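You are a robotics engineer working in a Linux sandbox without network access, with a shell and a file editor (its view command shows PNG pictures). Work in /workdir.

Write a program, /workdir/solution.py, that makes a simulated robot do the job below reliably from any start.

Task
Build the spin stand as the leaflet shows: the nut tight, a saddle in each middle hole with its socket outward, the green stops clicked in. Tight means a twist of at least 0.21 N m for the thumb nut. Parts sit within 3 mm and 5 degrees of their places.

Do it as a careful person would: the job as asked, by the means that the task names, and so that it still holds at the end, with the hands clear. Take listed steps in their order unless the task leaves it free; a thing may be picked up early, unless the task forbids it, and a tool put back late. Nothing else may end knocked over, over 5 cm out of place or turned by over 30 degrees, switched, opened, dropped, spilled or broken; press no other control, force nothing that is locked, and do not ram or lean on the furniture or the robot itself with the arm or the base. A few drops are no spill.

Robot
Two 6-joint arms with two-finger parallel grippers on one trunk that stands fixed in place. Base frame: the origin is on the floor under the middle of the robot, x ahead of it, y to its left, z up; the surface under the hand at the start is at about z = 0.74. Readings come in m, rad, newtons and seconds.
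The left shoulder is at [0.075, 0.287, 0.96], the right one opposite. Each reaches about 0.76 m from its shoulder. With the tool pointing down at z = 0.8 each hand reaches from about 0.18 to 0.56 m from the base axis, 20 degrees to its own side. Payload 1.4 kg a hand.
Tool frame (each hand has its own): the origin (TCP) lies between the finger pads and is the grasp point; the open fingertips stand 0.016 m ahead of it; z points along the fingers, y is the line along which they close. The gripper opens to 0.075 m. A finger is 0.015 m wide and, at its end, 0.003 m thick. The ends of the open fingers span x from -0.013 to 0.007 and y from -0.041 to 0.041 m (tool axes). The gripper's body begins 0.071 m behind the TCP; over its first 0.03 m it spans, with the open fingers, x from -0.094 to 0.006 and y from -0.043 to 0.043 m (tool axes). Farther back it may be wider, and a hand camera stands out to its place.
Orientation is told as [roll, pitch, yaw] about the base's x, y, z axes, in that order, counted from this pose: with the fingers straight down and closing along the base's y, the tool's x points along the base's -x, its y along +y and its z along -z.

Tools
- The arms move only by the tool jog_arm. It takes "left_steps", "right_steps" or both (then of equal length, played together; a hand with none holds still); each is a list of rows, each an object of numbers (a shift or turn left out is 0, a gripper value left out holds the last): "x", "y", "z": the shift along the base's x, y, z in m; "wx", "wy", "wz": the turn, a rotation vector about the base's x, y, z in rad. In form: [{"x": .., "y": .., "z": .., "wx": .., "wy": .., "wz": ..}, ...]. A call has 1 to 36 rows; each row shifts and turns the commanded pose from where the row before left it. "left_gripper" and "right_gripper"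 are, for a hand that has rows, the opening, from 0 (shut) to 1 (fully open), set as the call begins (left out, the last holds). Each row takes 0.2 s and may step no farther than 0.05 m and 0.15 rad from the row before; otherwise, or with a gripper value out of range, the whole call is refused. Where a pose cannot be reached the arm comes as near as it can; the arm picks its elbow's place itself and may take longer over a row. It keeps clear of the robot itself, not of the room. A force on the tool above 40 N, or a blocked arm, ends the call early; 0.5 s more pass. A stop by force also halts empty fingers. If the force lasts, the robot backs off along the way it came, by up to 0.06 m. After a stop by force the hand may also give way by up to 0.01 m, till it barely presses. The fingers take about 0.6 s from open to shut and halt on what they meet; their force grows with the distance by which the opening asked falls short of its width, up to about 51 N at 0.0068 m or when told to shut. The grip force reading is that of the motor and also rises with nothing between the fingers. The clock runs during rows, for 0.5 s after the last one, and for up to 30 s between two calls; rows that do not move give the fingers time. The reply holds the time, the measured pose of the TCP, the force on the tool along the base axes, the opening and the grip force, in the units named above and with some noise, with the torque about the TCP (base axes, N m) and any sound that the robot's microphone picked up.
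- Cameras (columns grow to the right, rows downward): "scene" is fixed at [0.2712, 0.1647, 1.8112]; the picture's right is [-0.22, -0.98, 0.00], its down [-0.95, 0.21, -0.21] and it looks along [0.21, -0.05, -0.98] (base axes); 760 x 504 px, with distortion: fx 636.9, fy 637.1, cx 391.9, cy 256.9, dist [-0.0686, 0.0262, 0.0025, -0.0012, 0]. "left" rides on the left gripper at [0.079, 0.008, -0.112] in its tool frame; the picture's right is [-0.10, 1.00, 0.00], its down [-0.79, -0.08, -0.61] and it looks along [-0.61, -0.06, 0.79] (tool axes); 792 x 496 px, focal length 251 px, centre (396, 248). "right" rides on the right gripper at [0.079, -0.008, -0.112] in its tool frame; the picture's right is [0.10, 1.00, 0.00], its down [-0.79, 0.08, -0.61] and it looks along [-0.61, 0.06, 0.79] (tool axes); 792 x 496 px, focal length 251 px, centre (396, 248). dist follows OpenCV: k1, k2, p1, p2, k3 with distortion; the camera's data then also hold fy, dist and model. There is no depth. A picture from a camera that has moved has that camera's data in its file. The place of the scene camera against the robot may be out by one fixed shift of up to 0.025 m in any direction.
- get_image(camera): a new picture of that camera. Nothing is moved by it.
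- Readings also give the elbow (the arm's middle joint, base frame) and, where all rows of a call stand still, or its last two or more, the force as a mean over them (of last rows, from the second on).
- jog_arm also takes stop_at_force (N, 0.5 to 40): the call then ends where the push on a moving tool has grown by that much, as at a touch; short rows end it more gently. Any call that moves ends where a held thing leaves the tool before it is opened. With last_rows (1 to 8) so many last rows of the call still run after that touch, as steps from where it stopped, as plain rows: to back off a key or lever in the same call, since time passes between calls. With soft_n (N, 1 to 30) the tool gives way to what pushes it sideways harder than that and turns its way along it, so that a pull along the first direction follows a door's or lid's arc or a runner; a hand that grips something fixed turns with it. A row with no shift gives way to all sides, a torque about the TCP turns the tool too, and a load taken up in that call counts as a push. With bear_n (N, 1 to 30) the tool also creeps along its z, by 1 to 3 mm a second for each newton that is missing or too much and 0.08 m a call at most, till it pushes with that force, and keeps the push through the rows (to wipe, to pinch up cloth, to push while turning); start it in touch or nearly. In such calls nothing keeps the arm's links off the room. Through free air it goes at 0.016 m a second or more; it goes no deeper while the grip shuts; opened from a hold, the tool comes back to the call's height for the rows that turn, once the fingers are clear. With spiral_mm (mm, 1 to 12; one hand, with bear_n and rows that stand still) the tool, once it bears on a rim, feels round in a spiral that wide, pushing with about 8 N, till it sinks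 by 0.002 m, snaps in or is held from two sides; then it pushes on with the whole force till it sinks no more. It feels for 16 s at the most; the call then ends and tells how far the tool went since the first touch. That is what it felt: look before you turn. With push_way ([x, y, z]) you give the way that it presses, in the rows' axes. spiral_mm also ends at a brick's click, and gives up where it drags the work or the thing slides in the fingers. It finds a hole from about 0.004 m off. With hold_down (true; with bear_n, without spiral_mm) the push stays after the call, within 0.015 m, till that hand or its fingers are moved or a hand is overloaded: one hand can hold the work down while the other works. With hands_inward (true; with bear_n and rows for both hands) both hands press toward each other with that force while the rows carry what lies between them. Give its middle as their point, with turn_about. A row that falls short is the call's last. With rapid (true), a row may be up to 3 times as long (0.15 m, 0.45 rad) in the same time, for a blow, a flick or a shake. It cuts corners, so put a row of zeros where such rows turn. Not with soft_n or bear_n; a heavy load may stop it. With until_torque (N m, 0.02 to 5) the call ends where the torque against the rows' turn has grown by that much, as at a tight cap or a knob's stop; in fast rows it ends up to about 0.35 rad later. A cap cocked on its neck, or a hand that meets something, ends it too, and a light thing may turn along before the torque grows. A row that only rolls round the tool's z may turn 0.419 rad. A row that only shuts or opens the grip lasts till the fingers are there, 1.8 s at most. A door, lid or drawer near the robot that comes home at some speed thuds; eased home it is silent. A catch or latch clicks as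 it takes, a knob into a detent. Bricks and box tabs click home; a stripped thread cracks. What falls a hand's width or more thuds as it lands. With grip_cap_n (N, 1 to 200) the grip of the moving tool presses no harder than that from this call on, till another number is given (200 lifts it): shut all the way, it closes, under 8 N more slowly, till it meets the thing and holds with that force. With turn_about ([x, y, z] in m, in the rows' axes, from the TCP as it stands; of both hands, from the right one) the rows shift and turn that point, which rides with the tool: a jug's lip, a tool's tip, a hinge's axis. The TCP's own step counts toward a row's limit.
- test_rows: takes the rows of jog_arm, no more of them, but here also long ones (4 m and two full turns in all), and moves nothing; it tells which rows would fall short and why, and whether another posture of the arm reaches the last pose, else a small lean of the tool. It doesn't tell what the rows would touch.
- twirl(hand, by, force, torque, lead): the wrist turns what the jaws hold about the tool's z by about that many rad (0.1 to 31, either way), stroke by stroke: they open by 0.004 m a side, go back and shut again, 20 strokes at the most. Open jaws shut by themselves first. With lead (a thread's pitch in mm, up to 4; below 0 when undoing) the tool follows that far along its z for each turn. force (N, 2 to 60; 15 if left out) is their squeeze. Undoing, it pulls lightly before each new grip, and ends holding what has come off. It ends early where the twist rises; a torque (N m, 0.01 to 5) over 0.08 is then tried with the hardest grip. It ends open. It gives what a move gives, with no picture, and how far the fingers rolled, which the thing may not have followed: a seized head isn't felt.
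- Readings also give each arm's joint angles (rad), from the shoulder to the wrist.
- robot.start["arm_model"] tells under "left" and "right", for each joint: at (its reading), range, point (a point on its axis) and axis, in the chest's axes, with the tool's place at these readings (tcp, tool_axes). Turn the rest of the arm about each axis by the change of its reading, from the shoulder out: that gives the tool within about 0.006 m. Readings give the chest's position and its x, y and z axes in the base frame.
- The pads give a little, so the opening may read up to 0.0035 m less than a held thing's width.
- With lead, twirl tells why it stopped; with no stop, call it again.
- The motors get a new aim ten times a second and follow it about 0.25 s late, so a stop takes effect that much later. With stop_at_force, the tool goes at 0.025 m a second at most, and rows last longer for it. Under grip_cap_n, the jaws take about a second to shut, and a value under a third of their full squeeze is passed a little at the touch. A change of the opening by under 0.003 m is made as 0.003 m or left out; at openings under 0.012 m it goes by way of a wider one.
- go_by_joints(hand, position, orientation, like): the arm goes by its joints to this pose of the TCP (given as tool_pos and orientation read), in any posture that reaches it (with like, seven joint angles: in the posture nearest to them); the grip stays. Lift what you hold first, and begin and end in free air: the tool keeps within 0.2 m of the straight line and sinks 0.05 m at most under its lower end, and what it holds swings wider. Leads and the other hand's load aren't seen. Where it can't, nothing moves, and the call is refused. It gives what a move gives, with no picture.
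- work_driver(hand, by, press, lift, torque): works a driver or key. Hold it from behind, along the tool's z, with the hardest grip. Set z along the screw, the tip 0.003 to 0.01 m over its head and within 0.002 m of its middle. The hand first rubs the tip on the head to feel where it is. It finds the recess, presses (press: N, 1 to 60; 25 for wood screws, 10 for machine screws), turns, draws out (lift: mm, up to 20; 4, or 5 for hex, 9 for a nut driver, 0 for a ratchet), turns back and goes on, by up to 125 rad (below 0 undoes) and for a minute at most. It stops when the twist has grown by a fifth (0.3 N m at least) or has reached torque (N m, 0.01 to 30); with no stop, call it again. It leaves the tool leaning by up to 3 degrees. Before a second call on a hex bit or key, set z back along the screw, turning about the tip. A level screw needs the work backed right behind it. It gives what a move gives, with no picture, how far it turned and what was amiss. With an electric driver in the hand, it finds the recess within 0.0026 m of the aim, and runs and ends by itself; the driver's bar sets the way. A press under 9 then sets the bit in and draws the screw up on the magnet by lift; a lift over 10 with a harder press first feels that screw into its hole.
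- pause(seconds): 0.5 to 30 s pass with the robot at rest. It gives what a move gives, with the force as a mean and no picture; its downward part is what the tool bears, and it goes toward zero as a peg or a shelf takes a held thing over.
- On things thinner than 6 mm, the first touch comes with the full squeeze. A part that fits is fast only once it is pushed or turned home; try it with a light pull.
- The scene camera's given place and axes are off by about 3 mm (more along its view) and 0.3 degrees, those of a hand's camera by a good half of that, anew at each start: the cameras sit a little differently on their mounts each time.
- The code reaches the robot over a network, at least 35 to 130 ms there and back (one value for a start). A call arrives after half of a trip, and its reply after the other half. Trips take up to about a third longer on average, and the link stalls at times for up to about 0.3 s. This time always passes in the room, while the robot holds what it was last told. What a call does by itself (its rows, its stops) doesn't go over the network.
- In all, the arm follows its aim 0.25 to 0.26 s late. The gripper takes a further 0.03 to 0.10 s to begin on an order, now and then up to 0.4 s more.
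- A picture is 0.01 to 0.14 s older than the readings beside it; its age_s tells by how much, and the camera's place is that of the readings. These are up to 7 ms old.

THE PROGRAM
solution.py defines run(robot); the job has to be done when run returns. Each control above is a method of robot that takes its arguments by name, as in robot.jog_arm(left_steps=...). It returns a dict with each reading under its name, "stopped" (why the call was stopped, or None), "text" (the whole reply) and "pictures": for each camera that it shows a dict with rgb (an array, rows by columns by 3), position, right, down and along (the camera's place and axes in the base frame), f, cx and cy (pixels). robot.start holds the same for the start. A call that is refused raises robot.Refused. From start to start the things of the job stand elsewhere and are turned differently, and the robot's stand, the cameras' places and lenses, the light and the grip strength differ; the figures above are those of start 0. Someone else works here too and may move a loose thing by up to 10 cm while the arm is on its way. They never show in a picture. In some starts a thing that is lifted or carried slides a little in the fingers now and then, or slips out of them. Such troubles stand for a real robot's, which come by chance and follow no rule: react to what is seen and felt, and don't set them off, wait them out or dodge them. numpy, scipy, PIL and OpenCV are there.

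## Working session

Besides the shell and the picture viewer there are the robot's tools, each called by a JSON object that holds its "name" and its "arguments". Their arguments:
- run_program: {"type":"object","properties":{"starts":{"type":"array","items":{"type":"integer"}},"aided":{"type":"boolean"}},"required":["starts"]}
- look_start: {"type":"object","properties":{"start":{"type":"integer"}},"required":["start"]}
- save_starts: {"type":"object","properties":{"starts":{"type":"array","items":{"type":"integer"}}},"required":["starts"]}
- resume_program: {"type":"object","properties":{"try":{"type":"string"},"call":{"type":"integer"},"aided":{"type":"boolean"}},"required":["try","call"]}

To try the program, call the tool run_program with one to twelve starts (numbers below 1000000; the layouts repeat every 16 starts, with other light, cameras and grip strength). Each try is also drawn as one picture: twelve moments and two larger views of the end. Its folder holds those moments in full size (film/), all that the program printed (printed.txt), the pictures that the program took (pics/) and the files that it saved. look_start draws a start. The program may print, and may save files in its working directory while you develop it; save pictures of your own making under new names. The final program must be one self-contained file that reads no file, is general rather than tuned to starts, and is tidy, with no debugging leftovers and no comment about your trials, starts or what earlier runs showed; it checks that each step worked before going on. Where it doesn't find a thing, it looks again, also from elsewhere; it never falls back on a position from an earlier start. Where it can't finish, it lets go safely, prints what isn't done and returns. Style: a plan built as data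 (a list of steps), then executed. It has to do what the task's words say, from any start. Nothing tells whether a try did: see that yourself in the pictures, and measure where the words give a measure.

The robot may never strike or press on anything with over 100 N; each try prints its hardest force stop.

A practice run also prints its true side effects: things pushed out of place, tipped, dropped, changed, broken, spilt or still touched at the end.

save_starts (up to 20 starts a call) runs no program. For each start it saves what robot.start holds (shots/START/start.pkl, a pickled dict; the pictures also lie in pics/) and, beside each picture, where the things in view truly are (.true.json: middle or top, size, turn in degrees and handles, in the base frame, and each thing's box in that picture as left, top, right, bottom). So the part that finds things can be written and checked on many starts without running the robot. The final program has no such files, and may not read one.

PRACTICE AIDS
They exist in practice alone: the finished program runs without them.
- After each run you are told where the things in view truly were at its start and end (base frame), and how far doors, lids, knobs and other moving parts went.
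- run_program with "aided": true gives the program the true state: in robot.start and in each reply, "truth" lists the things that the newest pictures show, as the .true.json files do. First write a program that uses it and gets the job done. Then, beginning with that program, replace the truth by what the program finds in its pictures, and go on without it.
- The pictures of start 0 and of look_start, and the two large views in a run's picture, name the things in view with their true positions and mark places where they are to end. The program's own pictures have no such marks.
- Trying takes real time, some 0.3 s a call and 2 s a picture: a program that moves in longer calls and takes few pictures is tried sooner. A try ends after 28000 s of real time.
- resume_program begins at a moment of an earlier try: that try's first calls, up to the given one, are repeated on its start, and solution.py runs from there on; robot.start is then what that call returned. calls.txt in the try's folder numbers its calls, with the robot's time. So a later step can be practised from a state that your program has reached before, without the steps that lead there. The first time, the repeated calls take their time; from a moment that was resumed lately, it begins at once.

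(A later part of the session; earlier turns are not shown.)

```bash
cd /workdir; cat src/i_planning.py
```

```text
# ---------------------------------------------------------------- ways to take a thing

@dataclass
class Pinches:
    """Where the pads may hold a kind: rows of point (3), closing axis (3), width and cost.

    give is how much higher they still hold it. Pinches that cost ROUGH or more, and those that are
    slanted, rolled or skewed (degrees), serve only to put the thing down elsewhere.
    """
    rows: list
    give: float
    rolls: tuple = (0,)
    skews: tuple = (0, -12, 12, -24, 24, -35, 35)


ROUGH = 5
THIN = 12 * MM


def all_round(height, width, cost=0):
    return [(0, 0, height, np.cos(angle), np.sin(angle), 0, width, cost) for angle in steps_of(10, 180)]


ARM_PINCHES = Pinches([(x * end, 0, z, 0, 1, 0, 22, cost) for end in (-1, 1) for x, z, cost in (
    (20, 8.5, 0), (37, 7.5, 1), (50, 7.5, 2.5), (70, 7.5, ROUGH + 1), (90, 7.5, ROUGH + 3))]
    + [(x, 0, 5, 0, 0, 1, 10, ROUGH + abs(x) / 20) for x in (-85, -50, -25, 25, 50, 85)],
    4.5, (0, -6, 6, -11, 11, -15, 15, -20, 20, -26, 26), (0,))
PINCHES = {
    RING: Pinches(all_round(4.5, 36), 3.5), CAGE: Pinches(all_round(5, 36), 2.5), DISC: Pinches(all_round(4.2, 40), 3.5),
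    HUB: Pinches(all_round(49, 55.6), 3), NUT: Pinches(all_round(9, 31), 4),
    SILVER_ARM: ARM_PINCHES, BLACK_ARM: ARM_PINCHES,
    SADDLE: Pinches([(0, 0, 11, 0, 1, 0, 31.8, 0), (0, 0, 16, 1, 0, 0, 43.7, 1.5)], 5, (0, -8, 8)),
    PEG: Pinches(all_round(22, 15.8) + all_round(13, 15.8, ROUGH + 2) + all_round(27, 15.8, ROUGH + 2)
                 + [(0, 0, 14.6, 0, 0, 1, 29.3, ROUGH)], 3.5),
}
TURNING_PINCHES = Pinches([(x * end, 0, 7.5, 0, 1, 0, 22, cost) for end in (-1, 1) for x, cost in (
    (138, 0), (100, 0.2), (55, 0.4))], 3)


class Grips:
    """Tool poses that take a thing as it lies, and how it would then lie in the tool's frame.

    A thing turns into line with skewed pads as they shut, and a thin one with rolled pads too.
    """

    def __init__(self, thing, pinches, rough):
        rows = np.array([row for row in pinches.rows if rough or row[7] < ROUGH], float)
        rows = rows[np.abs(rows[:, 3:6] @ thing.frame[2, :3]) < (0.62 if rough else 0.22)]
        rolls, skews = (pinches.rolls, pinches.skews) if rough else ((0,), (0,))
        row, sign, lean, roll, skew = (values.ravel() for values in np.meshgrid(
            np.arange(len(rows)), (-1, 1), np.arange(-40, 53, 4) * DEG, np.array(rolls) * DEG, np.array(skews) * DEG))
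        points, axes = carry(thing.frame, rows[row, :3] * MM), sign[:, None] * rows[row, 3:6] @ thing.frame[:3, :3].T
        yaw, slant = np.arctan2(-axes[:, 0], axes[:, 1]), np.arcsin(axes[:, 2])
        self.width, self.give = rows[row, 6] * MM, pinches.give * MM
        points[:, 2] -= self.width / 2 * np.abs(np.sin(roll))
        self.tools, in_line = (pose(points - turned @ PAD, turned) for turned in (
            tool_axes(yaw + skew, lean, slant + roll), tool_axes(yaw, lean, slant + roll * (self.width > THIN))))
        self.held = inverse(in_line) @ thing.frame
        self.cost = (rows[row, 7] + ((lean - 8 * DEG) / (40 * DEG)) ** 2 + (slant / (20 * DEG)) ** 2
                     + (roll / (18 * DEG)) ** 2 + (skew / (15 * DEG)) ** 2)


# ---------------------------------------------------------------- planning among the things

TRUNK = Shape([box(None, (-100, 125), (-400, 400), (400, 970))])
COLUMN = np.array([5, 11, 19, 28, 38, 50, 64, 80, 100, 125]) * MM
SPARE = 0.7 * MM
DIRECT = 6.0
BOWS = np.random.default_rng(0).normal(0, 0.3, (16, 6)) * (np.arange(16) > 0)[:, None]
SCREWING_HEIGHT = 120.5 * MM
SCREWING_OPENING = 48 * MM
TURNS = tuple(np.array([0, -30, 30, -60, 60, -90, 90, -120, 120, -150, 150, 180]) * DEG)


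@dataclass
class Move:
    """A way to take a thing and to set it down, after turning the rotor by turn.

    spots are poses on the table with their costs, if the thing is only to be laid elsewhere.
    """
    hand: Hand
    thing: Thing
    tool: np.ndarray = None
    opening: float = None
    width: float = None
    held: np.ndarray = None
    turn: float = 0.0
    cost: float = 0.0
    spots: tuple = None


def posture_cost(hand, tools, firmness=1):
    """The cost of tool poses that leave the joints little room, or are like ones at which a step has failed."""
    room = hand.room(tools)
    cost = np.where(room > 0.02 + 0.02 * firmness, firmness * (np.maximum(0.3 - room, 0) / 0.2) ** 2, np.inf)
    for tool in hand.setbacks:
        cost = cost + 2.5 * ((length((tools - tool)[..., :2, 3]) < 0.04) & ((tools * tool)[..., :3, :3].sum((-1, -2)) > 2.9))
    return cost


def seat_cost(hand, tools, frames, seat):
    """The cost of setting a thing down: best with the camera well above it, and the fingers steep."""
    sight = unit((tools @ hand.errors.eye)[..., :3, 3] - frames[..., :3, 3])
    posture = np.maximum(*(posture_cost(hand, shifted(tools, height * Z), 3) for height in (0, seat.travel + 8 * MM)))
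    return (posture + (np.arccos(np.clip(sight[..., 2], -1, 1)) / (55 * DEG)) ** 4
            + (np.arccos(np.clip(-tools[..., 2, 2], -1, 1)) / (60 * DEG)) ** 4)


def distances(points, obstacles):
    """How far points are from the obstacles and the table, which the fingertips may graze."""
    result = points[..., 2] - TABLE + 1.5 * MM
    for shape, frame in obstacles:
        result = np.minimum(result, shape.distance(frame, points))
    return result


def gripper_clearance(tools, opening, obstacles):
    middles, radii = gripper_balls(opening)
    return (distances(carry(tools, middles), obstacles) - radii).min(-1)


def outer_balls(count=36):
    """The indices of some of the gripper's balls that lie far apart, the fingertips first."""
    middles = gripper_balls(0.04)[0]
    x, y, z = middles.T
    chosen = list(np.flatnonzero((z > 13 * MM) & (np.abs(y) > 0.021) & (np.abs(x - MM) > 4 * MM)))
    while len(chosen) < count:
        chosen.append(length(middles[:, None] - middles[chosen]).min(-1).argmax())
    return chosen


OUTER_BALLS = outer_balls()


def may_clear(tools, openings, obstacles, most):
    """A quick first check of many tool poses: whether rising by most might set them free."""
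    middles, radii = gripper_balls(openings, OUTER_BALLS)
    return (distances(carry(tools, middles), obstacles) - radii).min(-1, initial=1) + most > SPARE


def leaves_freely(tool, way, opening, obstacles):
    """Whether the gripper gets ever more room as it rises that way."""
    column = shifted(tool, np.outer(COLUMN, way))
    return (gripper_clearance(column, opening, obstacles) > np.minimum(0.1 * COLUMN, 8 * MM)).all()


def lifts_freely(tool, opening, obstacles):
    """Whether a tool that leaves freely along its fingers also does so straight up, as it does with a load."""
    return abs(tool[2, 1]) < 0.02 or leaves_freely(tool, Z, opening, obstacles)


def rise_to_clear(tool, opening, obstacles, most):
    """How far a tool pose has to rise to be free, and to leave freely along its fingers; None if it can't."""
    middles, radii = gripper_balls(opening)
    points = carry(tool, middles)
    room = distances(points, obstacles) - radii
    if room.min() + most < SPARE:
        return None
    rises, near = np.arange(0, max(most, 0) + 1e-6, 0.5 * MM), room < most + SPARE
    free = (distances(points[near] + np.outer(rises, Z)[:, None], obstacles) - radii[near] >= SPARE).all(-1)
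    if not free.any():
        return None
    rise = rises[free.argmax()]
    return rise if leaves_freely(shifted(tool, rise * Z), way_up(tool), opening, obstacles) else None


def arm_shapes(hand, joints, opening):
    """The gripper and the links of an arm, as the other one's obstacles."""
    places = link_frames(hand.side, joints + hand.errors.values[5:])[0]
    cube = np.array(list(itertools.product((-0.035, 0.035), repeat=3)))
    links = [Solid((places[first:first + 2, None] + cube).reshape(-1, 3)) for first in (1, 2, 3)]
    return [(gripper_bulk(opening), hand.errors.tool(joints)), (Shape(links), np.eye(4))]


def arm_clearance(hand, joints, opening, obstacles):
    """The clearance of the gripper, its load and the forearm for rows of joint angles."""
    middles, radii = gripper_balls(opening)
    if hand.load:
        edges = hand.load.kind.shape.edges
        load = carry(hand.held, edges[::len(edges) // 100 + 1, 0])
        middles, radii = np.vstack([middles, load]), np.r_[radii, np.zeros(len(load))]
    places = link_frames(hand.side, joints + hand.errors.values[5:])[0]
    forearm = np.linspace(places[:, 2], places[:, 3], 6, axis=1)
    points = np.concatenate([carry(hand.errors.tool(joints), middles), forearm], 1)
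    room = (distances(points, obstacles) - np.r_[radii, np.full(6, 0.04)]).min(-1)
    return np.minimum(room, joint_room(hand.side, joints) + 0.02)


def reaches_above(hand, tool, height):
    return hand.room(shifted(tool, height * Z)) > 0.02


class World:
    """The things on the table, and plans for moving among them."""

    def __init__(self, hands):
        self.hands, self.things, self.table = hands, [], None

    def all(self, kind, mounted=None):
        return [thing for thing in self.things if thing.kind is kind and mounted in (None, thing.mounted)]

    @property
    def axis(self):
        return self.all(BASE)[0].place

    @property
    def rotor(self):
        return [thing for thing in self.things if thing.mounted]

    def spin(self, angle):
        """The motion of the rotor as it turns by an angle."""
        return flat_pose(self.axis, angle) @ pose(-self.axis)

    def turn_rotor(self, angle):
        for thing in self.rotor:
            thing.frame = self.spin(angle) @ thing.frame

    def shift_stand(self, shift):
        for thing in self.rotor + self.all(BASE):
            thing.frame = shifted(thing.frame, shift * (1, 1, 0))

    def free_seats(self, seat):
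        """The carriers, with the poses on them, that no part has taken yet."""
        carriers = [thing for thing in self.things if thing.kind in seat.carriers and (thing.mounted or thing.kind is BASE)]
        mounted = self.all(seat.kind, True)
        return [(carrier, local) for carrier in carriers for local in seat.poses
                if all(length(thing.place - carry(carrier.frame, local[:3, 3])) > 8.5 * MM for thing in mounted)]

    def seat_frames(self, seat):
        return np.array([carrier.frame @ local for carrier, local in self.free_seats(seat)])

    def next_seat(self):
        return next((seat for seat in SEATS if self.free_seats(seat)), None)

    def offsets(self, frames, seen):
        """The steps from poses on the rotor to a seen one, less what the arms' play on the hub accounts for."""
        spokes = frames[..., :3, 3] - self.axis
        play = np.cross(spokes, seen[:3, 3] - self.axis)[..., 2] / np.maximum(length(spokes[..., :2]), 0.09) ** 2
        return step_between(self.spin(np.clip(play, -0.06, 0.06)) @ frames, seen)

    def settle(self, thing, seat):
        """Counts a thing as mounted if it sits in one of the free seats."""
        frames = self.seat_frames(seat)
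        steps = self.offsets(frames, thing.frame)
        best = (length(steps[:, :3]) + 0.02 * length(steps[:, 3:])).argmin()
        if sits(steps[best], seat.slack):
            thing.frame, thing.mounted = frames[best], True

    def foreseen(self, seat):
        """The world as it will be when the saddles' or the stops' turn has come."""
        world = copy.copy(self)
        world.things = [thing for thing in self.things if thing.kind in (BASE, JIG, LEAFLET, PEG, seat.kind)]
        for earlier in (HUB_SEAT, SILVER_SEAT, BLACK_SEAT, NUT_SEAT) + (SADDLE_SEAT,) * 4 * (seat is PEG_SEAT):
            world.things.append(Thing(earlier.kind, world.seat_frames(earlier)[0], mounted=True))
        return world

    def shapes(self, *without, turn=0.0):
        """Shape and frame of all that stands on the table."""
        spin = self.spin(turn) if turn else np.eye(4)
        return [(thing.kind.shape, spin @ thing.frame if thing.mounted else thing.frame) for thing in self.things
                if thing not in without and all(thing is not hand.load for hand in self.hands)]

    def obstacles(self, hand, *without, turn=0.0):
        others = [shape for other in self.hands if other is not hand and other.busy
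                  for shape in arm_shapes(other, other.joints, other.opening)]
        return self.shapes(*without, turn=turn) + others + [(TRUNK, np.eye(4))]

    def route(self, hand, tool, opening):
        """Joint angles that lead to a pose: those up, and those across as low as is safe and down.

        The way across stays over the height of the loose parts, since they may have been moved. If need be, it is bowed.
        """
        tallest = 80 if self.all(HUB, False) and hand.load not in self.all(HUB) else 20
        layer = Shape([box(None, (190, 900), (-780, 780), (0, tallest))]), pose(TABLE * Z)
        obstacles, start, best = self.obstacles(hand), hand.aimed, (0, None)
        for bow, extra in itertools.product(BOWS, (0, 0.02, 0.045, 0.07, 0.1, 0.13, 0.17, 0.22)):
            if best[0] > (5 * MM if bow.any() else 12 * MM):
                break
            level = min(start[2, 3], tool[2, 3]) + extra
            up, down = (hand.joints_for(shifted(end, np.outer(np.linspace(0, max(level - end[2, 3], 0), 5), hand.way_up(end))))
                        for end in (start, tool))
            part = np.linspace(0, 1, int((np.abs(down[-1] - up[-1]) + 2 * np.abs(bow)).max() / 0.04) + 2)[:, None]
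            across = up[-1] + part * (down[-1] - up[-1]) + np.sin(np.pi * part) * bow
            room = min(arm_clearance(hand, across, width, obstacles).min() for width in {opening, hand.opening})
            room = min(room, max(arm_clearance(hand, across, opening, [layer]).min() + 7 * MM, 8 * MM))
            if room > best[0]:
                best = room, (up[1:], [*across[1:], *down[-2::-1]])
        if best[1] is None:
            raise Trouble(f"no free way for the {hand.side} hand")
        return best[1]

    def take(self, hand, thing, grips, index, turn):
        """The grip of that index, opened and raised as far as it has to be; None if it isn't free."""
        obstacles = self.obstacles(hand, turn=turn)
        for play in (14 * MM, 8 * MM, 22 * MM):
            opening = min(grips.width[index] + play, FULL_OPENING)
            dip = (opening - grips.width[index]) / 2 * abs(grips.tools[index][2, 1])
            rises = [rise_to_clear(grips.tools[index], opening - less, obstacles, grips.give + dip) for less in (0, 5 * MM)]
            if None not in rises:
                rise = max(max(rises) - dip, 0)
                tool = shifted(grips.tools[index], rise * Z)
                held = shifted(grips.held[index], -rise * tool[2, :3])
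                free = lifts_freely(tool, grips.width[index], self.obstacles(hand, thing, turn=turn))
                move = Move(hand, thing, tool, opening, grips.width[index], held, turn)
                return move if free and reaches_above(hand, tool, 0.03) else None
        return None
< truncated lines 307-364 >
...thing, lying):
        """Poses on the bare table at which a thing would lie well clear of all others and of the rotor's sweep."""
        places = np.array([(x, y, TABLE) for x in np.arange(0.27, 0.62, 0.03) for y in np.arange(-0.48, 0.49, 0.03)])
        yaws = np.array(steps_of(20, 360) if len(thing.kind.yaws) > 1 else steps_of(60, 360))
        frames = (flat_pose(places[:, None], yaws) @ lying).reshape(-1, 4, 4)
        outline = thing.kind.shape.edges[:, 0]
        sparse = np.unique(np.rint(carry(lying, outline)[:, :2] / (16 * MM)), axis=0, return_index=True)[1]
        points = carry(frames, outline[sparse])
        sweep = 0.16 if thing.kind in (SADDLE, PEG) or self.all(SILVER_ARM, True) else 0.07
        room = np.min([shape.distance(frame, points) for shape, frame in self.shapes(thing)]
                      + [length(points[..., :2] - self.axis[:2]) - sweep, -self.table.distance(points) - 10 * MM], (0, 2))
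        return frames[room > 20 * MM], (np.maximum(60 * MM - room, 0)[room > 20 * MM] / (30 * MM)) ** 2

    def good_spots(self, thing, lying, seat, frames):
        """Free spots on all sides and in all turns, with their costs: low where the way on to a seat's frames is easy."""
        spots, costs = self.spots(thing, lying)
        grips = Grips(Thing(thing.kind, lying), PINCHES[thing.kind], False)
        places = np.concatenate([self.spin(turn) @ frames[::len(frames) // 40 + 1] for turn in TURNS[:5]])
        onward = np.full(len(spots), 2.0 * DIRECT)
        for hand in self.hands:
            chosen = np.argsort(grips.cost)[:600:1 + len(grips.cost) // 300]
            prices = grips.cost[chosen] + seat_cost(hand, places @ inverse(grips.held[chosen])[:, None], places, seat).min(-1)
            for index in np.argsort(prices)[:40:4]:
                onward = np.minimum(onward, prices[index] + posture_cost(hand, spots @ inverse(grips.held[chosen[index]])))
        order = np.argsort(costs + 2 * onward)
        groups = np.digitize(spots[order, 1, 3], (-0.15, 0.15)) + 3 * np.rint(yaw_of(spots[order] @ inverse(lying)) / DEG)
        best = np.concatenate([order[groups == group][:16:2] for group in np.unique(groups)])
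        return spots[best], (costs + 2 * onward)[best]

    def turns(self, thing):
        """The turns of the rotor that may help with a part."""
        helpful = self.all(SILVER_ARM, True) or (self.all(HUB, True) and not thing.kind.round)
        return TURNS if helpful and not thing.aloft else TURNS[:1]

    def plan_aside(self, thing, seat, frames):
        """A move that lays a thing where it can be taken well to one of a seat's frames.

        One that has fallen over is let go at a slant, to fall on: onto a side if it is upside down, else onto its foot.
        """
        spots, costs = self.good_spots(thing, thing.kind.poses[-1], seat, frames)
        if thing.upset and thing.kind in ARMS:
            spots, costs = self.spots(thing, thing.kind.tipped(45 * X))
        elif thing.upset:
            slant = 100 if thing.frame[2, 2] < -0.7 else 15 if thing.kind is SADDLE else 5
            ways = [self.good_spots(thing, thing.kind.tipped(slant * axis), ON_TABLE, spots) for axis in (X, -X, Y, -Y)]
            spots, costs = map(np.concatenate, zip(*ways))
        move = self.plan(thing, spots, ON_TABLE, costs)
        move.spots = spots, costs
        return move

    def next_move(self, seat):
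        """The best move toward filling a seat: straight there, or by way of a better spot. It has no hand if there is none."""
        frames, things = self.seat_frames(seat), self.all(seat.kind, False)
        if not things:
            raise Trouble(f"no {seat.kind.name} in sight")
        if things[0].flipped:
            raise Trouble(f"the {seat.kind.name} lies upside down")
        things = [thing for thing in things if thing.aloft] or things
        best = min((self.plan(thing, frames, seat) for thing in things), key=lambda move: move.cost)
        for thing in things:
            if best.cost > DIRECT + thing.detours:
                aside = self.plan_aside(thing, seat, frames)
                if aside.hand and (best.hand is None or aside.cost < best.cost + ROUGH):
                    return aside
        return best

    def early_move(self, seat):
        """A move that lays a thing aside now, because the rotor would make that harder; None if none does."""
        later = self.foreseen(seat)
        frames = later.seat_frames(seat)
        for thing in self.all(seat.kind, False):
            if not thing.detours and length(thing.place - self.axis) < 0.24 and later.plan(thing, frames, seat).cost > DIRECT:
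                move = self.plan_aside(thing, seat, frames)
                if move.cost < later.plan_aside(thing, seat, frames).cost - 1:
                    return move
        return None

    def choose_frame(self, hand, frames, seat, costs=0.0):
        """For a held thing: the index of the best frame that it can be brought to, and the gap there."""
        totals = costs + seat_cost(hand, frames @ inverse(hand.held), frames, seat)
        for index in np.argsort(totals)[:min(300, np.isfinite(totals).sum())]:
            gap = self.gap(hand, hand.load, hand.held, hand.width, frames[index], seat.drop_of(hand.load))
            if gap is not None:
                return index, gap
        raise Trouble(f"the {hand.load.kind.name} can't be set down as it is held")

    def rotor_grips(self, hands, angle):
        """Grips on the rotor with which it can be turned by an angle, best first: those that leave its middle free."""
        arms = [thing for thing in self.rotor if thing.kind in ARMS]
        spins = self.spin(np.linspace(0, angle, int(abs(angle) / 0.15) + 2))
        options = []
        for thing in arms or self.all(HUB, True):
            grips = Grips(thing, TURNING_PINCHES if arms else PINCHES[HUB], False)
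            off_axis = length((carry(grips.tools, BODY_BALLS[:, :3] * MM) - self.axis)[..., :2]).min(-1)
            for hand in hands:
                costs = grips.cost + posture_cost(hand, spins[:, None] @ grips.tools).max(0)
                costs += (np.maximum(0.17 - off_axis, 0) / 0.03) ** 2
                options += [(costs[index], hand, thing, grips, index) for index in np.flatnonzero(np.isfinite(costs))]
        for cost, hand, thing, grips, index in sorted(options, key=lambda option: option[0])[:200]:
            move = self.take(hand, thing, grips, index, 0.0)
            still = self.obstacles(hand, *self.rotor)
            if move and gripper_clearance(spins @ move.tool, move.opening, still).min() > 5 * MM \
                    and reaches_above(hand, spins[-1] @ move.tool, 0.03):
                move.cost = cost
                yield move

    def stroke(self, hand, lean, holder):
        """The longest clockwise arc of tool poses round the nut that keeps clear of the holding hand."""
        axes = tool_axes(np.arange(180, -180, -4) * DEG, lean)
        tools = pose(self.axis + SCREWING_HEIGHT * Z - axes @ PAD, axes)
        joints = hand.errors.joints(tools)
        free = (hand.room(tools) > 0.09) & reaches_above(hand, tools, 0.03)
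        other = arm_shapes(holder.hand, holder.hand.errors.joints(holder.tool), holder.opening)
        free[free] = arm_clearance(hand, joints[free], SCREWING_OPENING, other) > 12 * MM
        runs = [list(run) for usable, run in itertools.groupby(range(len(free)), free.__getitem__) if usable]
        return tools[max(runs, key=len, default=[])[:40]]

    def plan_screwing(self):
        """A grip that holds the rotor, the other hand, and its stroke round the nut."""
        options = []
        for hand, other in (self.hands, self.hands[::-1]):
            for holder in itertools.islice(self.rotor_grips([other], 0.0), 0, 24, 3):
                options += [(holder, hand, self.stroke(hand, lean * DEG, holder)) for lean in (18, 26)]
        return max(options, key=lambda option: len(option[2]) - 4 * option[0].cost)


# ---------------------------------------------------------------- moving a thing that can't be taken as it lies

STRIDE = 5 * MM
GYRATION = 0.095
SPINE = np.outer(np.linspace(-0.144, 0.144, 25), X)
FINGERTIPS = np.array([(x, y * side, z + 0.6) for x, y, z in FINGER_END for side in (-1, 1)]) * MM


def floor_plan(world, thing):
    """A function that tells how far points are from what a bar on the table has to keep off."""
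    def reader(room):
        def read(points):
            cells = np.rint((points[..., :2] - CORNER) / CELL).astype(int)
            return room[tuple(np.clip(cells, 0, np.array(CELLS) - 1).T)].T
        return read

    grid = np.stack(np.meshgrid(*map(np.arange, CELLS), [0], indexing="ij"), -1)[:, :, 0] * CELL + np.r_[CORNER, TABLE + 3 * MM]
    fields = [-world.table.distance(grid)] + [other.kind.shape.distance(other.frame, grid) - (other.kind is not JIG) * 4 * MM
                                              for other in world.things if other is not thing and not other.mounted]
    return reader(np.min([field + max(12 * MM - reader(field)(carry(thing.frame, SPINE)).min(), 0) for field in fields], 0))


def strokes(frame, room):
    """Ways to draw a point of a bar along it and then aside: the points, the bar's poses and which of them it gets to."""
    handle, veer, strides, bend = (values.ravel() for values in np.meshgrid(
        np.array([-135, -85, -35, 35, 85, 135]) * MM, np.arange(-9, 10, 3) * DEG, (0, 4, 10, 18, 26, 34, 42, 50),
        np.array([-120, -90, -65, -40, -20, 20, 40, 65, 90, 120]) * DEG))
    handles, yaw, poses, free = np.outer(handle, X), np.full(len(handle), yaw_of(frame)), [], []
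    place, ahead = carry(frame, handles), yaw + np.pi * (handle < 0)
    for count in range(80):
        poses.append(flat_pose(place, yaw) @ pose(-handles))
        free.append(room(carry(poses[-1], SPINE)).min(-1) > 9.5 * MM)
        heading = ahead + np.where(count < strides, veer, bend)
        place = place + STRIDE * turn(np.outer(heading, Z)) @ X
        yaw = yaw + STRIDE * np.sin(heading - yaw) * handle / (handle ** 2 + GYRATION ** 2)
    return handles, np.stack(poses, 1), np.minimum.accumulate(np.stack(free, 1), 1)


def ease_of_taking(hands, kind, frames, room):
    """For poses of a bar on the table: the joints' room in its best grip, less for a slanted one."""
    grips = Grips(Thing(kind, np.eye(4)), Pinches(PINCHES[kind].rows, 0, (0, -13, 13), (0,)), True)
    chosen = np.random.default_rng(0).permutation(len(grips.tools))[:300]
    tools = frames[:, None] @ grips.tools[chosen]
    fingers = room(carry(tools, PAD + np.outer((-1, 1), Y) * 19 * MM)).min(-1)
    ease = np.max([hand.room(tools) for hand in hands], 0)
    return (np.minimum(ease, 0.25) - 0.01 * grips.cost[chosen] - (fingers < 2 * MM)).max(-1)


def fingertip_tools(world, thing, points):
    """The best hand, with its poses, to put the shut fingertips on a row of points; None if neither can."""
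    angles = np.meshgrid(np.arange(-180, 180, 15), np.arange(-40, 45, 10), np.arange(-50, 55, 5))
    axes = tool_axes(*(values.ravel() * DEG for values in angles))
    tips = FINGERTIPS @ axes.transpose(0, 2, 1)
    tools = pose(points - tips[np.arange(len(tips)), tips[..., 2].argmin(-1)][:, None], axes[:, None])
    options = []
    for hand in world.hands:
        costs = posture_cost(hand, tools[:, np.linspace(0, len(points) - 1, 5).astype(int)]).max(-1) + 10 * (1 + axes[:, 2, 2])
        options += [(costs[index], hand, tools[index]) for index in np.flatnonzero(np.isfinite(costs))]
    for _, hand, path in sorted(options, key=lambda option: option[0])[:20]:
        obstacles = world.obstacles(hand, thing)
        if gripper_clearance(path, 0.0, obstacles).min() > 3 * MM \
                and all(leaves_freely(end, way_up(end), 0.0, obstacles) for end in path[[0, -1]]):
            return hand, path
    return None


def plan_drag(world, thing):
    """A hand, its poses and the poses of a bar that it drags to where that can be taken, or nearer to it."""
    room = floor_plan(world, thing)
    handles, poses, free = strokes(thing.frame, room)
    free[:, :-1] &= ~free[:, 1:] | (np.arange(free.shape[1] - 1) % 8 == 0)
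    steps, ways = np.nonzero(free.T)
    ends = poses[ways, steps]
    first = np.unique(np.rint(np.c_[ends[:, :2, 3] / (4 * MM, 15 * MM), yaw_of(ends) / 0.04]), axis=0, return_index=True)[1]
    first = np.sort(first)[::len(first) // 1500 + 1]
    worth = ease_of_taking(world.hands, thing.kind, ends[first], room) - 0.25 * STRIDE * steps[first]
    for index in first[np.argsort(-worth)[:min(40, (worth > worth[0]).sum())]]:
        frames = poses[ways[index], :steps[index] + 1]
        found = fingertip_tools(world, thing, carry(frames, (handles[ways[index]] + 10 * MM * Z)[None])[:, 0])
        if found:
            return *found, frames
    raise Trouble(f"the {thing.kind.name} lies out of reach")


def sweep_tools(world, thing, points):
    """Like fingertip_tools, if the fingers can come down beside a thing at the first point."""
    found = fingertip_tools(world, thing, points)
    return found if found and leaves_freely(found[1][0], way_up(found[1][0]), 0.0, world.shapes()) else None


def plan_toppling(world, arm):
    """A hand and its poses that push over an arm that stands on its edge, so that it falls onto its foot."""
    for along, side, run_up in itertools.product((25, 50, 80, 110, 135), (-1, 1), (18, 28)):
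        start = carry(arm.frame, np.array([along * side, 0, 5]) * MM) + 5 * MM * Z
        found = sweep_tools(world, arm, start + np.outer(np.linspace(run_up, -14, 8) * MM, arm.frame[:3, 2]))
        if found:
            return found
    raise Trouble(f"the {arm.kind.name} lies out of reach")


def plan_shove(world, thing):
    """A hand and its poses that shove a small thing with shut fingertips, to where it can be taken or is at least nearer."""
    start, radius, seat = np.r_[thing.middle[:2], TABLE + 4 * MM], thing.kind.shape.radius, world.next_seat()
    options = []
    for way in turn(np.outer(steps_of(20, 360), Z)) @ X:
        ahead = start + np.outer(np.linspace(radius, 25 * MM + 2 * radius, 5), way)
        room = np.min([shape.distance(frame, ahead) for shape, frame in world.shapes(thing)] + [-world.table.distance(ahead)])
        found = room > 5 * MM and sweep_tools(world, thing, start + np.outer(np.linspace(-radius - 10 * MM, 25 * MM, 8), way))
        if found:
            later, moved = copy.copy(world), replace(thing, frame=shifted(thing.frame, (20 * MM + radius) * way))
            later.things = [moved if other is thing else other for other in world.things]
            effort = min(later.plan_aside(moved, seat, world.seat_frames(seat)).cost, 30)
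            distance = length(ahead[-1] - SHOULDER[found[0].side])
            options.append((effort + 50 * max(distance, 0.5) - 150 * min(room, 25 * MM), found))
    if not options:
        raise Trouble(f"there is no way to take the {thing.kind.name}")
    return min(options, key=lambda option: option[0])[1]
```

```bash
cd /workdir; cat src/f_parts.py src/f_seats.py src/g_search.py
```

```text
# ---------------------------------------------------------------- the gripper (tool frame, mm)

PAD = np.array([1.0, 0, 9.5]) * MM
FINGER_END = [(7.2, 0, 13.2), (7.2, 2.15, 13.2), (5.7, 0, 14.7), (5.7, 2, 14.7), (-3.3, 0, 14.7), (-3.3, 2, 14.7),
              (-7.7, 0, 12.4), (-7.7, 2, 12.4)]
FINGER_WAIST = [(7.2, 0.7, -13.1), (7.2, 6.9, -13.1), (-29.3, 0.7, -13.1), (-29.3, 3.7, -13.1)]
FINGER_ROOT = [(7.2, 24.35, -55), (7.2, 3, -55), (-42.5, 1.9, -29.4), (-42.5, 5, -29.4), (-64.5, 3, -55),
               (-64.5, 10, -55)]


def gripper_shape(opening):
    """The gripper as its own camera sees it; only the fingers' outer edges are fitted."""
    fingers = [Solid((np.array(piece + FINGER_WAIST) * MM + Y * opening / 2) * (1, side, 1), "black")
               for piece in (FINGER_END, FINGER_ROOT) for side in (-1, 1)]
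    wide = opening / 2 / MM + 26
    shape = Shape(fingers + [box(None, (-92, 9), (-wide, wide), (-72, -54)), box(None, (-94, 6), (-46, 46), (-102, -70)),
                             Solid(np.vstack([circle(32, z, 8, (-44, 0)) for z in (-150, -100)]))])
    x, y, z = shape.edges[:, :2].mean(1).T / MM
    keep = (z > -50) & (x > -45) & ~((x > 6) & (z < 8) & (np.abs(y) - opening / 2 / MM < 2.8))
    shape.edges, shape.ranges = shape.edges[keep], shape.ranges[keep]
    return shape


def gripper_bulk(opening):
    """The gripper with its camera and wrist, as the other hand's obstacle."""
    return Shape(gripper_shape(opening).solids + [box(None, (-20, 104), (-24, 24), (-138, -100)),
                                                  box(None, (-88, 0), (-44, 44), (-250, -140))])


def finger_balls():
    """Balls (x, y, z, radius) that cover a finger, with more to spare away from its end."""
    balls = [(x, y, z, 0) for x, z in ((7, 14.5), (5.5, 16), (1, 16), (-3.3, 16), (-8, 13.5)) for y in (0, 2.8)]
    for z, count in ((9, 4), (4, 5), (-2, 6), (-9, 6), (-17, 6), (-27, 6), (-38, 6), (-50, 6)):
        back = np.interp(z, (-55, 13), (-65, -8))
        radius = np.interp(z, (-55, -13, 13), (9, 4, 1.5))
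        for x in np.linspace(7.5 - radius / 2, back + radius / 2, count):
            balls.append((x, radius, z, radius))
            if z < -20 and x > -20:
                balls.append((x, np.interp(z, (-55, -13), (18, 4)), z, radius))
    return np.array(balls)


FINGER_BALLS = finger_balls()
BODY_BALLS = np.array([(x, y, -80, 23) for x in (-78, -54, -30, -5) for y in (-30, -10, 10, 30)]
                      + [(-44, 0, z, 40) for z in (-110, -140, -170)] + [(10, 0, -122, 12), (35, 0, -122, 12),
                                                                        (60, 0, -122, 12), (86, -6, -121, 21),
                                                                        (86, 6, -121, 21)])
SLIDE_BALLS = np.array([(x, 16, -64, 16) for x in (-82, -62, -42, -22, -2)])


def gripper_balls(opening, chosen=slice(None)):
    """Middles and radii of the balls that cover the gripper, at one or several openings."""
    moving = np.vstack([FINGER_BALLS, SLIDE_BALLS])
    balls = np.vstack([moving, moving * (1, -1, 1, 1), BODY_BALLS]) * MM
    ways = np.repeat([Y / 2, -Y / 2, 0 * Y], [len(moving), len(moving), len(BODY_BALLS)], 0)
    return balls[chosen, :3] + np.multiply.outer(opening, ways[chosen]), balls[chosen, 3]


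# ---------------------------------------------------------------- the parts

NO_SLACK = (0.3 * MM, 0.002, 0.002)
STAND_LEVEL = TABLE + 26 * MM


@dataclass(eq=False)
class Kind:
    """A kind of part.

    poses: how it may lie over a point of the table; yaws: the turns that look different;
    twin: a pose of nearly the same outline; slack: its freedom in height, roll and pitch as it lies;
    tips: the turns (degrees) by which it may have fallen over.
    """
    name: str
    colour: str
    shape: Shape
    count: int = 1
    poses: tuple = (np.eye(4),)
    yaws: tuple = (0.0,)
    twin: np.ndarray = None
    slack: tuple = NO_SLACK
    tips: tuple = ()

    @property
    def round(self):
        return len(self.yaws) == 1 and self.twin is None

    def tipped(self, tip):
        """The pose in which it touches the table, turned by so many degrees."""
        axes = turn(tip * DEG)
        return pose(-np.r_[axes[:2] @ self.shape.middle, (self.shape.corners @ axes[2]).min()], axes)

    def is_upset(self, frame):
        return bool(self.tips) and frame[2, 2] < 0.7

    def yaws_of(self, frame):
        return steps_of(15, 360) if len(self.yaws) == 1 and self.is_upset(frame) else self.yaws


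def washer(colour, radius, top, bore, bottom=0.0, sides=32):
    return Shape([lathe(colour, (radius, bottom), (radius, top), sides=sides)], [hole(colour, bore, top)])


def hub_shape():
    arc = [(27.8 * np.cos(angle), 27.8 * np.sin(angle)) for angle in np.linspace(24.8, 65.2, 5) * DEG]
    lug = np.array([(x, y, z) for x, y in arc + [(11.65, 11.65)] for z in (50, 56.2)]
                   + [(max(x, 13.25), max(y, 13.25), 57.8) for x, y in arc + [(0, 0)]]) * MM
    return Shape([lathe("red", (17.6, 0), (17.6, 44)), lathe("red", (27.8, 44), (27.8, 50)),
                  lathe("steel", (3.9, 50), (3.9, 76), (2.9, 77), sides=16)]
                 + [Solid(lug * (x, y, 1), "red") for x in (-1, 1) for y in (-1, 1)])


def arm_shape(colour, bridge):
    """An arm whose notch leaves a bridge between these heights."""
    return Shape([box(colour, (11.7 * end, 150 * end), (-11, 11), (0, 10)) for end in (-1, 1)]
                 + [box(colour, (-11.7, 11.7), (-11, 11), bridge)],
                 [hole(colour, 4.2, bridge[1])]
                 + [hole(colour, 3.7, 10, (x * end, 0)) for x in (70, 100, 130) for end in (-1, 1)])


POSTS = tuple(itertools.product((25, 95), (-125, -195)))


def jig_shape():
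    """The tray, the rack and the arms' rests, which are screwed down round the base."""
    solids = [box("wood", (5, 115), (-215, -105), (0, 8)), box("wood", (-57, 127), (-280, -244), (0, 12))]
    solids += [Solid(np.vstack([circle(radius, z, 8, post) for z in heights]))
               for post in POSTS for radius, heights in ((12, (8, 18)), (4, (18, 23)))]
    for side in (-1, 1):
        solids.append(box("wood", (162, 178), (59 * side, 277 * side), (0, 4)))
        solids += [box("wood", (150, 190), (y * side - 6, y * side + 6), (0, 12)) for y in (53, 283)]
    return Shape(solids)


def raised(height):
    return pose(Z * height * MM)


def steps_of(degrees, span):
    return tuple(np.arange(0, span, degrees) * DEG)


HALF_TURN = flat_pose((0, 0, 0), np.pi)
ON_TRAY = (raised(18), raised(0))
ON_RESTS = dict(poses=(raised(10), raised(0)), yaws=steps_of(3, 180), slack=(4 * MM, 0.002, 0.04), tips=(90 * X,))
ARM_FLIP = pose(10 * MM * Z, turn(X * np.pi))
SADDLE_LEG = 9.5
STOP_TOP = 29.3 * MM

BASE = Kind("base", "blue", Shape([
    lathe("blue", (73.5, 0), (74.66, 2.55), (74.66, 14.5), (73.06, 16.1), (30, 19), sides=64),
    lathe("blue", (30, 19), (20, 28)), lathe("blue", (20, 28), (20, 30)),
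    lathe("steel", (6, 30), (6, 82.5), (4.4, 84.1), sides=20)]))
JIG = Kind("jig", "wood", jig_shape())
LEAFLET = Kind("leaflet", "white", Shape([
    Solid(np.array([(x + thick, y, z) for x, z in ((0, 3), (160, 266)) for y in (-210, 210) for thick in (0, 2)]) * MM, "white"),
    Solid(np.array([(x, y, z) for x, z in ((3, 0), (3, 3), (210, 0), (163, 262)) for y in (-208, 208)]) * MM)]),
    yaws=tuple(np.arange(-30, 31, 4) * DEG), slack=(1 * MM, 0.002, 0.01))
RING = Kind("bearing ring", "steel", washer("steel", 17.6, 4.5, 6.4), 2, ON_TRAY)
CAGE = Kind("ball cage", "brass", Shape([lathe("brass", (18.1, 2), (18.1, 4)), lathe(None, (13, 0), (13, 2), sides=8)],
                                        [hole("brass", 6.4, 4)]), 1, ON_TRAY)
DISC = Kind("clamp disc", "white", washer("white", 20, 3.8, 4.2), 1, ON_TRAY)
HUB = Kind("red hub", "red", hub_shape(), twin=flat_pose((0, 0, 0), 45 * DEG), tips=(77 * Y,))
SILVER_ARM = Kind("silver arm", "steel", arm_shape("steel", (0, 5)), **ON_RESTS)
BLACK_ARM = Kind("black arm", "black", arm_shape("black", (5, 10)), **ON_RESTS)
ARMS = (SILVER_ARM, BLACK_ARM)
NUT = Kind("thumb nut", "black", washer("black", 15.5, 12.5, 4.1))
SADDLE = Kind("saddle", "yellow", Shape(
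    [box("yellow", (-21.85, 21.85), (-15.9, 15.9), (SADDLE_LEG, 18.7))]
    + [box("yellow", (-21.85, 21.85), (11.7 * side, 15.9 * side), (0, SADDLE_LEG)) for side in (-1, 1)],
    [hole("yellow", 3.9, 18.7, (13, 0))]), 4, yaws=steps_of(10, 180), twin=HALF_TURN,
    tips=(90 * X, -90 * X, 90 * Y, -90 * Y, 180 * X))
PEG = Kind("green stop", "green", Shape([lathe("green", (7.9, 8.2), (7.9, 29.3), sides=20),
                                         lathe("steel", (2.2, 0), (3.55, 1.4), (3.55, 8.2), sides=16)]), 4,
           (pose((-18.75 * MM, 0, 7.9 * MM), turn(Y * np.pi / 2)),), steps_of(15, 180),
           pose((0, 0, 37.5 * MM), turn(X * np.pi)))
PARTS = (HUB, SILVER_ARM, BLACK_ARM, SADDLE, PEG, DISC, RING, CAGE, NUT)


@dataclass(eq=False)
class Thing:
    """A thing at its pose. A mounted one is fast once it is screwed tight or clicked in.

    An arm that lies upside down is flipped, and keeps an upright pose.
    """
    kind: Kind
    frame: np.ndarray
    mounted: bool = False
    fast: bool = False
    flipped: bool = False
    detours: float = 0.0

    @property
    def place(self):
        return self.frame[:3, 3]

    @property
    def middle(self):
        return carry(self.frame, self.kind.shape.middle)

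    @property
    def aloft(self):
        return self.place[2] > STAND_LEVEL

    @property
    def upset(self):
        return self.flipped or self.kind.is_upset(self.frame)


@dataclass
class Seat:
    """Where a kind belongs: at one of some poses on a carrier. It engages from travel above them.

    drop is how far above them it may be let go; below zero, how much room the fingers need to spare.
    A thing that is seen up to slack above them counts as in place, or has only to be clicked in.
    """
    kind: Kind
    carriers: tuple
    poses: np.ndarray
    travel: float
    drop: float = 6.5 * MM
    slack: float = 5.5 * MM
    clicks: bool = False

    def drop_of(self, thing):
        return 11 * MM if self.kind is None and thing.kind in ARMS else self.drop


def sits(step, slack):
    """Whether a thing that is seen this step off its pose is in place."""
    return length(step[:2]) < 3.5 * MM and abs(step[2]) < slack and length(step[3:]) < 0.13


def any_yaw(x, height, degrees=10):
    return flat_pose(np.array([x, 0, height]) * MM, np.array(steps_of(degrees, 360)))


SNUG = 3.2 * MM
LOWER_RING_SEAT = Seat(RING, (BASE,), any_yaw(0, 30), 54 * MM)
CAGE_SEAT = Seat(CAGE, (BASE,), any_yaw(0, 34), 48 * MM)
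UPPER_RING_SEAT = Seat(RING, (BASE,), any_yaw(0, 40), 44 * MM)
HUB_SEAT = Seat(HUB, (BASE,), any_yaw(0, 44), 40 * MM)
SILVER_SEAT = Seat(SILVER_ARM, (HUB,), any_yaw(0, 50, 90), 27 * MM, 9.5 * MM, 4 * MM)
BLACK_SEAT = Seat(BLACK_ARM, (SILVER_ARM,), any_yaw(0, 0, 90)[1::2], 22 * MM, 9.5 * MM, 4 * MM)
DISC_SEAT = Seat(DISC, (HUB,), any_yaw(0, 60), 17 * MM)
NUT_SEAT = Seat(NUT, (HUB,), any_yaw(0, 71.5), 5.5 * MM, slack=SNUG)
SADDLE_SEAT = Seat(SADDLE, ARMS,
                   flat_pose(np.array([[100, 0, 10 - SADDLE_LEG], [-100, 0, 10 - SADDLE_LEG]]) * MM, np.array([0, np.pi])),
                   SADDLE_LEG * MM, slack=4.5 * MM)
PEG_SEAT = Seat(PEG, (SADDLE,), any_yaw(13, 10.5), 8.2 * MM, -1.5 * MM, 9 * MM, clicks=True)
SEATS = (LOWER_RING_SEAT, CAGE_SEAT, UPPER_RING_SEAT, HUB_SEAT, SILVER_SEAT, BLACK_SEAT, DISC_SEAT, NUT_SEAT, SADDLE_SEAT,
         PEG_SEAT)
ON_TABLE = Seat(None, (), None, 10 * MM)


# ---------------------------------------------------------------- finding things on the table

POOR_FIT = 0.18
GOOD_FIT = 0.3
SURE_FIT = 0.39
CELL = 2 * MM
CORNER = np.array([0.19, -0.76])
CELLS = (340, 760)


def colour_map(views, colour, height):
    """Seen from above, how much the plane at this height has a colour, over all the views."""
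    grid = np.stack(np.meshgrid(*(np.arange(1.5, count, 4) for count in CELLS), indexing="ij"), -1) * CELL + CORNER
    points = np.concatenate([grid, np.full(grid.shape[:2] + (1,), height)], -1)
    total, weights = np.zeros((2,) + CELLS, np.float32)
    for view in views:
        rays = points - view.place
        sharpness = (-rays[..., 2] * view.focal[0] / length(rays) ** 2 / 1000) ** 2 * (rays @ view.pose[:3, 2] > 0.04)
        pixels = cv2.resize(view.pixels(points).astype(np.float32), CELLS[::-1])
        weight = cv2.resize(sharpness.astype(np.float32), CELLS[::-1]) * cv2.remap(
            (view.hidden == 0).astype(np.uint8), pixels, None, cv2.INTER_NEAREST)
        seen = weight > 0.01
        rgb = cv2.remap(view.rgb, pixels, None, cv2.INTER_LINEAR)[seen].astype(np.float32)
        total[seen] += weight[seen] * likeness(rgb, view.table_tone, np.array(COLOURS[colour]))
        weights += weight
    return total / (weights + 0.03)


def stencil(outlines):
    """Weights that add up what lies within convex outlines and take off what lies round them."""
    half = int(max(np.abs(outline).max() for outline in outlines) / CELL) + 6
    inside = np.zeros((2 * half + 1, 2 * half + 1), np.uint8)
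    for outline in outlines:
        corners = np.rint((outline[:, ::-1] / CELL + half) * 16).astype(np.int32)
        cv2.fillConvexPoly(inside, cv2.convexHull(corners), 1, shift=4)
    near, far = (cv2.dilate(inside, cv2.getStructuringElement(cv2.MORPH_ELLIPSE, (size, size))) for size in (3, 11))
    return (inside / inside.sum() - (far - near) / (far - near).sum()).astype(np.float32)


def likely_frames(views, kind, lying):
    """Poses at which patches of the kind's colour and footprint lie, with their scores."""
    pieces = [carry(lying, solid.corners) for solid in kind.shape.solids if solid.colour == kind.colour]
    height = np.max([piece[:, 2].max() - min(0.3 * np.ptp(piece[:, 2]), 8 * MM) for piece in pieces])
    if kind is LEAFLET:
        pieces, height = [np.minimum(pieces[0], (0.03, 1, 0))], 0
    colours = colour_map(views, kind.colour, TABLE + height)
    best, yaws = np.zeros((2,) + CELLS, np.float32)
    for yaw in kind.yaws_of(lying):
        weights = stencil([carry(flat_pose((0, 0, 0), yaw), piece)[:, :2] for piece in pieces])
        score = cv2.filter2D(colours, -1, weights, borderType=cv2.BORDER_REPLICATE)
        yaws[score > best], best = yaw, np.maximum(best, score)
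    peaks = np.argwhere((best >= cv2.dilate(best, np.ones((13, 13), np.uint8))) & (best > 0.08))
    return [(best[tuple(peak)], flat_pose(np.r_[peak * CELL + CORNER, TABLE], yaws[tuple(peak)]) @ lying)
            for peak in peaks]


def best_views(views, shape, frame, count=3):
    """The views that show most of a shape, and largest."""
    points = carry(frame, shape.edges[::max(1, len(shape.edges) // 40), 0])

    def worth(view):
        ahead = (points - view.place) @ view.pose[:3, 2] > 0.03
        return (view.shows(view.pixels(points)) * ahead * view.focal[0] / length(points - view.place)).mean()

    return sorted(views, key=worth, reverse=True)[:count]


def lying_doubt(kind, frame, shift, spin, slack=NO_SLACK):
    """The covariance of a thing that may have slid and turned on the table about its middle."""
    return spread((shift, shift, slack[0]), (*slack[1:], 0 if kind.round else spin),
                  frame[:3, :3] @ kind.shape.middle, turn(yaw_of(frame) * Z))


def pin_on_top(views, frame, others):
    """From 0 to 1: whether the middle of a stop's top isn't green, as it would be seen if its pin were at that end."""
    top, doubts = carry(frame, STOP_TOP * Z), []
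    for view in views:
        pixel = view.pixels(top)
        if unit(view.place - top) @ frame[:3, 2] > 0.3 and view.shows(pixel) and not hidden_by(others, view.place, top[None])[0]:
            rgb = cv2.getRectSubPix(view.rgb, (3, 3), tuple(map(float, pixel))).mean((0, 1))
            doubts.append(1 - likeness(rgb, view.table_tone, np.array(COLOURS["green"]), True))
    return np.mean(doubts or [0])


def mind_notch(views, arm, others):
    """Finds out whether an arm's notch is on the opposite face, which its outline hardly tells."""
    bare = Shape(arm.kind.shape.solids)
    middle = bare.with_edges(np.abs(bare.edges[:, :2, 0]).max(-1) < 12 * MM)
    views, doubt = best_views(views, middle, arm.frame, 5), spread((4 * MM, 0.3 * MM, 0.3 * MM), 0.002, axes=arm.frame[:3, :3])
    same, opposite = (fit_shape(views, middle, frame, doubt, others).quality for frame in (arm.frame, arm.frame @ ARM_FLIP))
    if arm.upset and opposite > same:
        arm.frame = arm.frame @ ARM_FLIP
    else:
        arm.flipped = opposite > max(1.08 * same, SURE_FIT)


def lengthwise(views, kind, frame, others):
    """A fitted pose; an arm's is slid to where its holes and ends fit, which weigh too little beside its long edges."""
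    if kind not in ARMS:
        return frame
    marks = kind.shape.with_edges(np.abs(unit(kind.shape.edges[:, 1] - kind.shape.edges[:, 0])[:, 0]) < 0.9)
    doubt = spread((1.5 * MM, 0.1 * MM, 0.1 * MM), 0.001, axes=frame[:3, :3])
    fits = [fit_shape(views, marks, frame @ pose(shift * X), doubt, others) for shift in np.arange(-16, 17, 4) * MM]
    close, best = fits[len(fits) // 2], max(fits, key=lambda fit: fit.quality)
    best = best if best.quality > 1.4 * close.quality else close
    slid = length((best.frame - frame)[:3, 3]) > 2 * MM
    return best.frame if slid and best.quality > SURE_FIT and best.points >= 20 else frame


def fit_lying(views, kind, frame, others, shift, spin, favour=1.0, slack=NO_SLACK):
    """The fit of a thing that lies near frame, or near the twin of that pose if that is better by favour."""
    starts = [frame] + ([frame @ kind.twin] if kind.twin is not None else [])
    fits = [fit_shape(views, kind.shape, start, lying_doubt(kind, start, shift, spin, slack), others) for start in starts]
    for fit in fits:
        fit.quality *= np.interp(carry(fit.frame, kind.shape.middle)[2] - TABLE, (-2 * MM, 1 * MM), (0.3, 1))
    worths = [fit.quality * np.sqrt(fit.points) * (1 - 0.35 * (kind is PEG and pin_on_top(views, fit.frame, others)))
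              for fit in fits]
    return fits[-1] if worths[-1] > favour * worths[0] else fits[0]


def better(fit, wider):
    """A fit, or one from a wider search if that is clearly better."""
    gain = wider.quality * min(wider.points, fit.points) - fit.quality * fit.points
    clear = wider.quality > 1.25 * fit.quality or gain > 1.1 * np.sqrt(fit.points)
    return wider if clear and wider.quality > SURE_FIT else fit


def overlap(kind, frame, others):
    """Whether a thing at frame would lie inside one of the others, just under it, or at the leaflet's foot."""
    points = carry(frame, kind.shape.inside(kind.colour)) + np.multiply.outer((0, 6 * MM, 12 * MM), Z)[:, None]
    return any((shape.distance(where, points) < (shape is LEAFLET.shape) * 7 * MM).any(0).mean() > 0.3
               for shape, where in others)


def find_jig(views, base):
    """The jig, which stands round the base, turned to where the wood is."""
    frames = flat_pose(base[:3, 3], np.array(steps_of(2, 360)))
    cells = (carry(frames, JIG.shape.inside("wood"))[..., :2] - CORNER) / CELL
    wood = cv2.remap(colour_map(views, "wood", TABLE + 8 * MM), cells[..., ::-1].astype(np.float32), None, cv2.INTER_LINEAR)
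    frame = frames[wood.sum(-1).argmax()]
    return fit_shape(best_views(views, JIG.shape, frame, 4), JIG.shape, frame, spread((MM, MM, 0.2 * MM), (0, 0, 0.03)))


def search(views, kind, count, others, hints=(), table=None, upset=False):
    """Up to count things of a kind that aren't among the others, which are (shape, frame) pairs.

    hints are poses to be tried besides those that the colours suggest; upset allows for things that have fallen over.
    """
    poses = kind.poses + tuple(map(kind.tipped, kind.tips)) * upset
    guesses = [(score, frame) for lying in poses for score, frame in likely_frames(views, kind, lying)
               if not overlap(kind, frame, others) and (table is None or table.distance(frame[:3, 3]) < 20 * MM)]
    guesses = sorted(guesses, key=lambda guess: -guess[0])[:(count + 2) * len(poses)]
    guesses = [guess for guess in guesses if guess[0] > 0.3 * guesses[0][0]]
    fits = []
    for score, frame in guesses + [(None, frame) for frame in hints if not overlap(kind, frame, others)]:
        chosen, favour, aloft = best_views(views, kind.shape, frame, 4), 1.0 if score else 1.15, frame[2, 3] > STAND_LEVEL
        spin = 0.2 if len(kind.yaws_of(frame)) == 1 or aloft else np.diff(kind.yaws_of(frame))[0]
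        slack = (4 * MM, 0.06, 0.06) if aloft else kind.slack if kind is LEAFLET or frame[2, 3] > TABLE + 2 * MM else NO_SLACK
        fit = fit_lying(chosen, kind, frame, others, 25 * MM if kind is LEAFLET else 3 * MM, spin, favour, slack)
        fit = fit_lying(chosen, kind, fit.frame, others, 1.5 * MM, spin / 2, favour, np.divide(slack, 2))
        fit.frame = lengthwise(chosen, kind, fit.frame, others)
        odds = favour * (1.05 if slack is NO_SLACK else 1) * (0.87 if kind.is_upset(frame) else 1)
        if fit.quality > (SURE_FIT if aloft else GOOD_FIT):
            fits.append((fit.quality * odds * min(score or 1, 0.5) ** 0.3, fit))
    found = []
    for _, fit in sorted(fits, key=lambda pair: -pair[0]):
        if len(found) < count and not overlap(kind, fit.frame, others + [(kind.shape, old.frame) for old in found]):
            found.append(fit)
    return found
```

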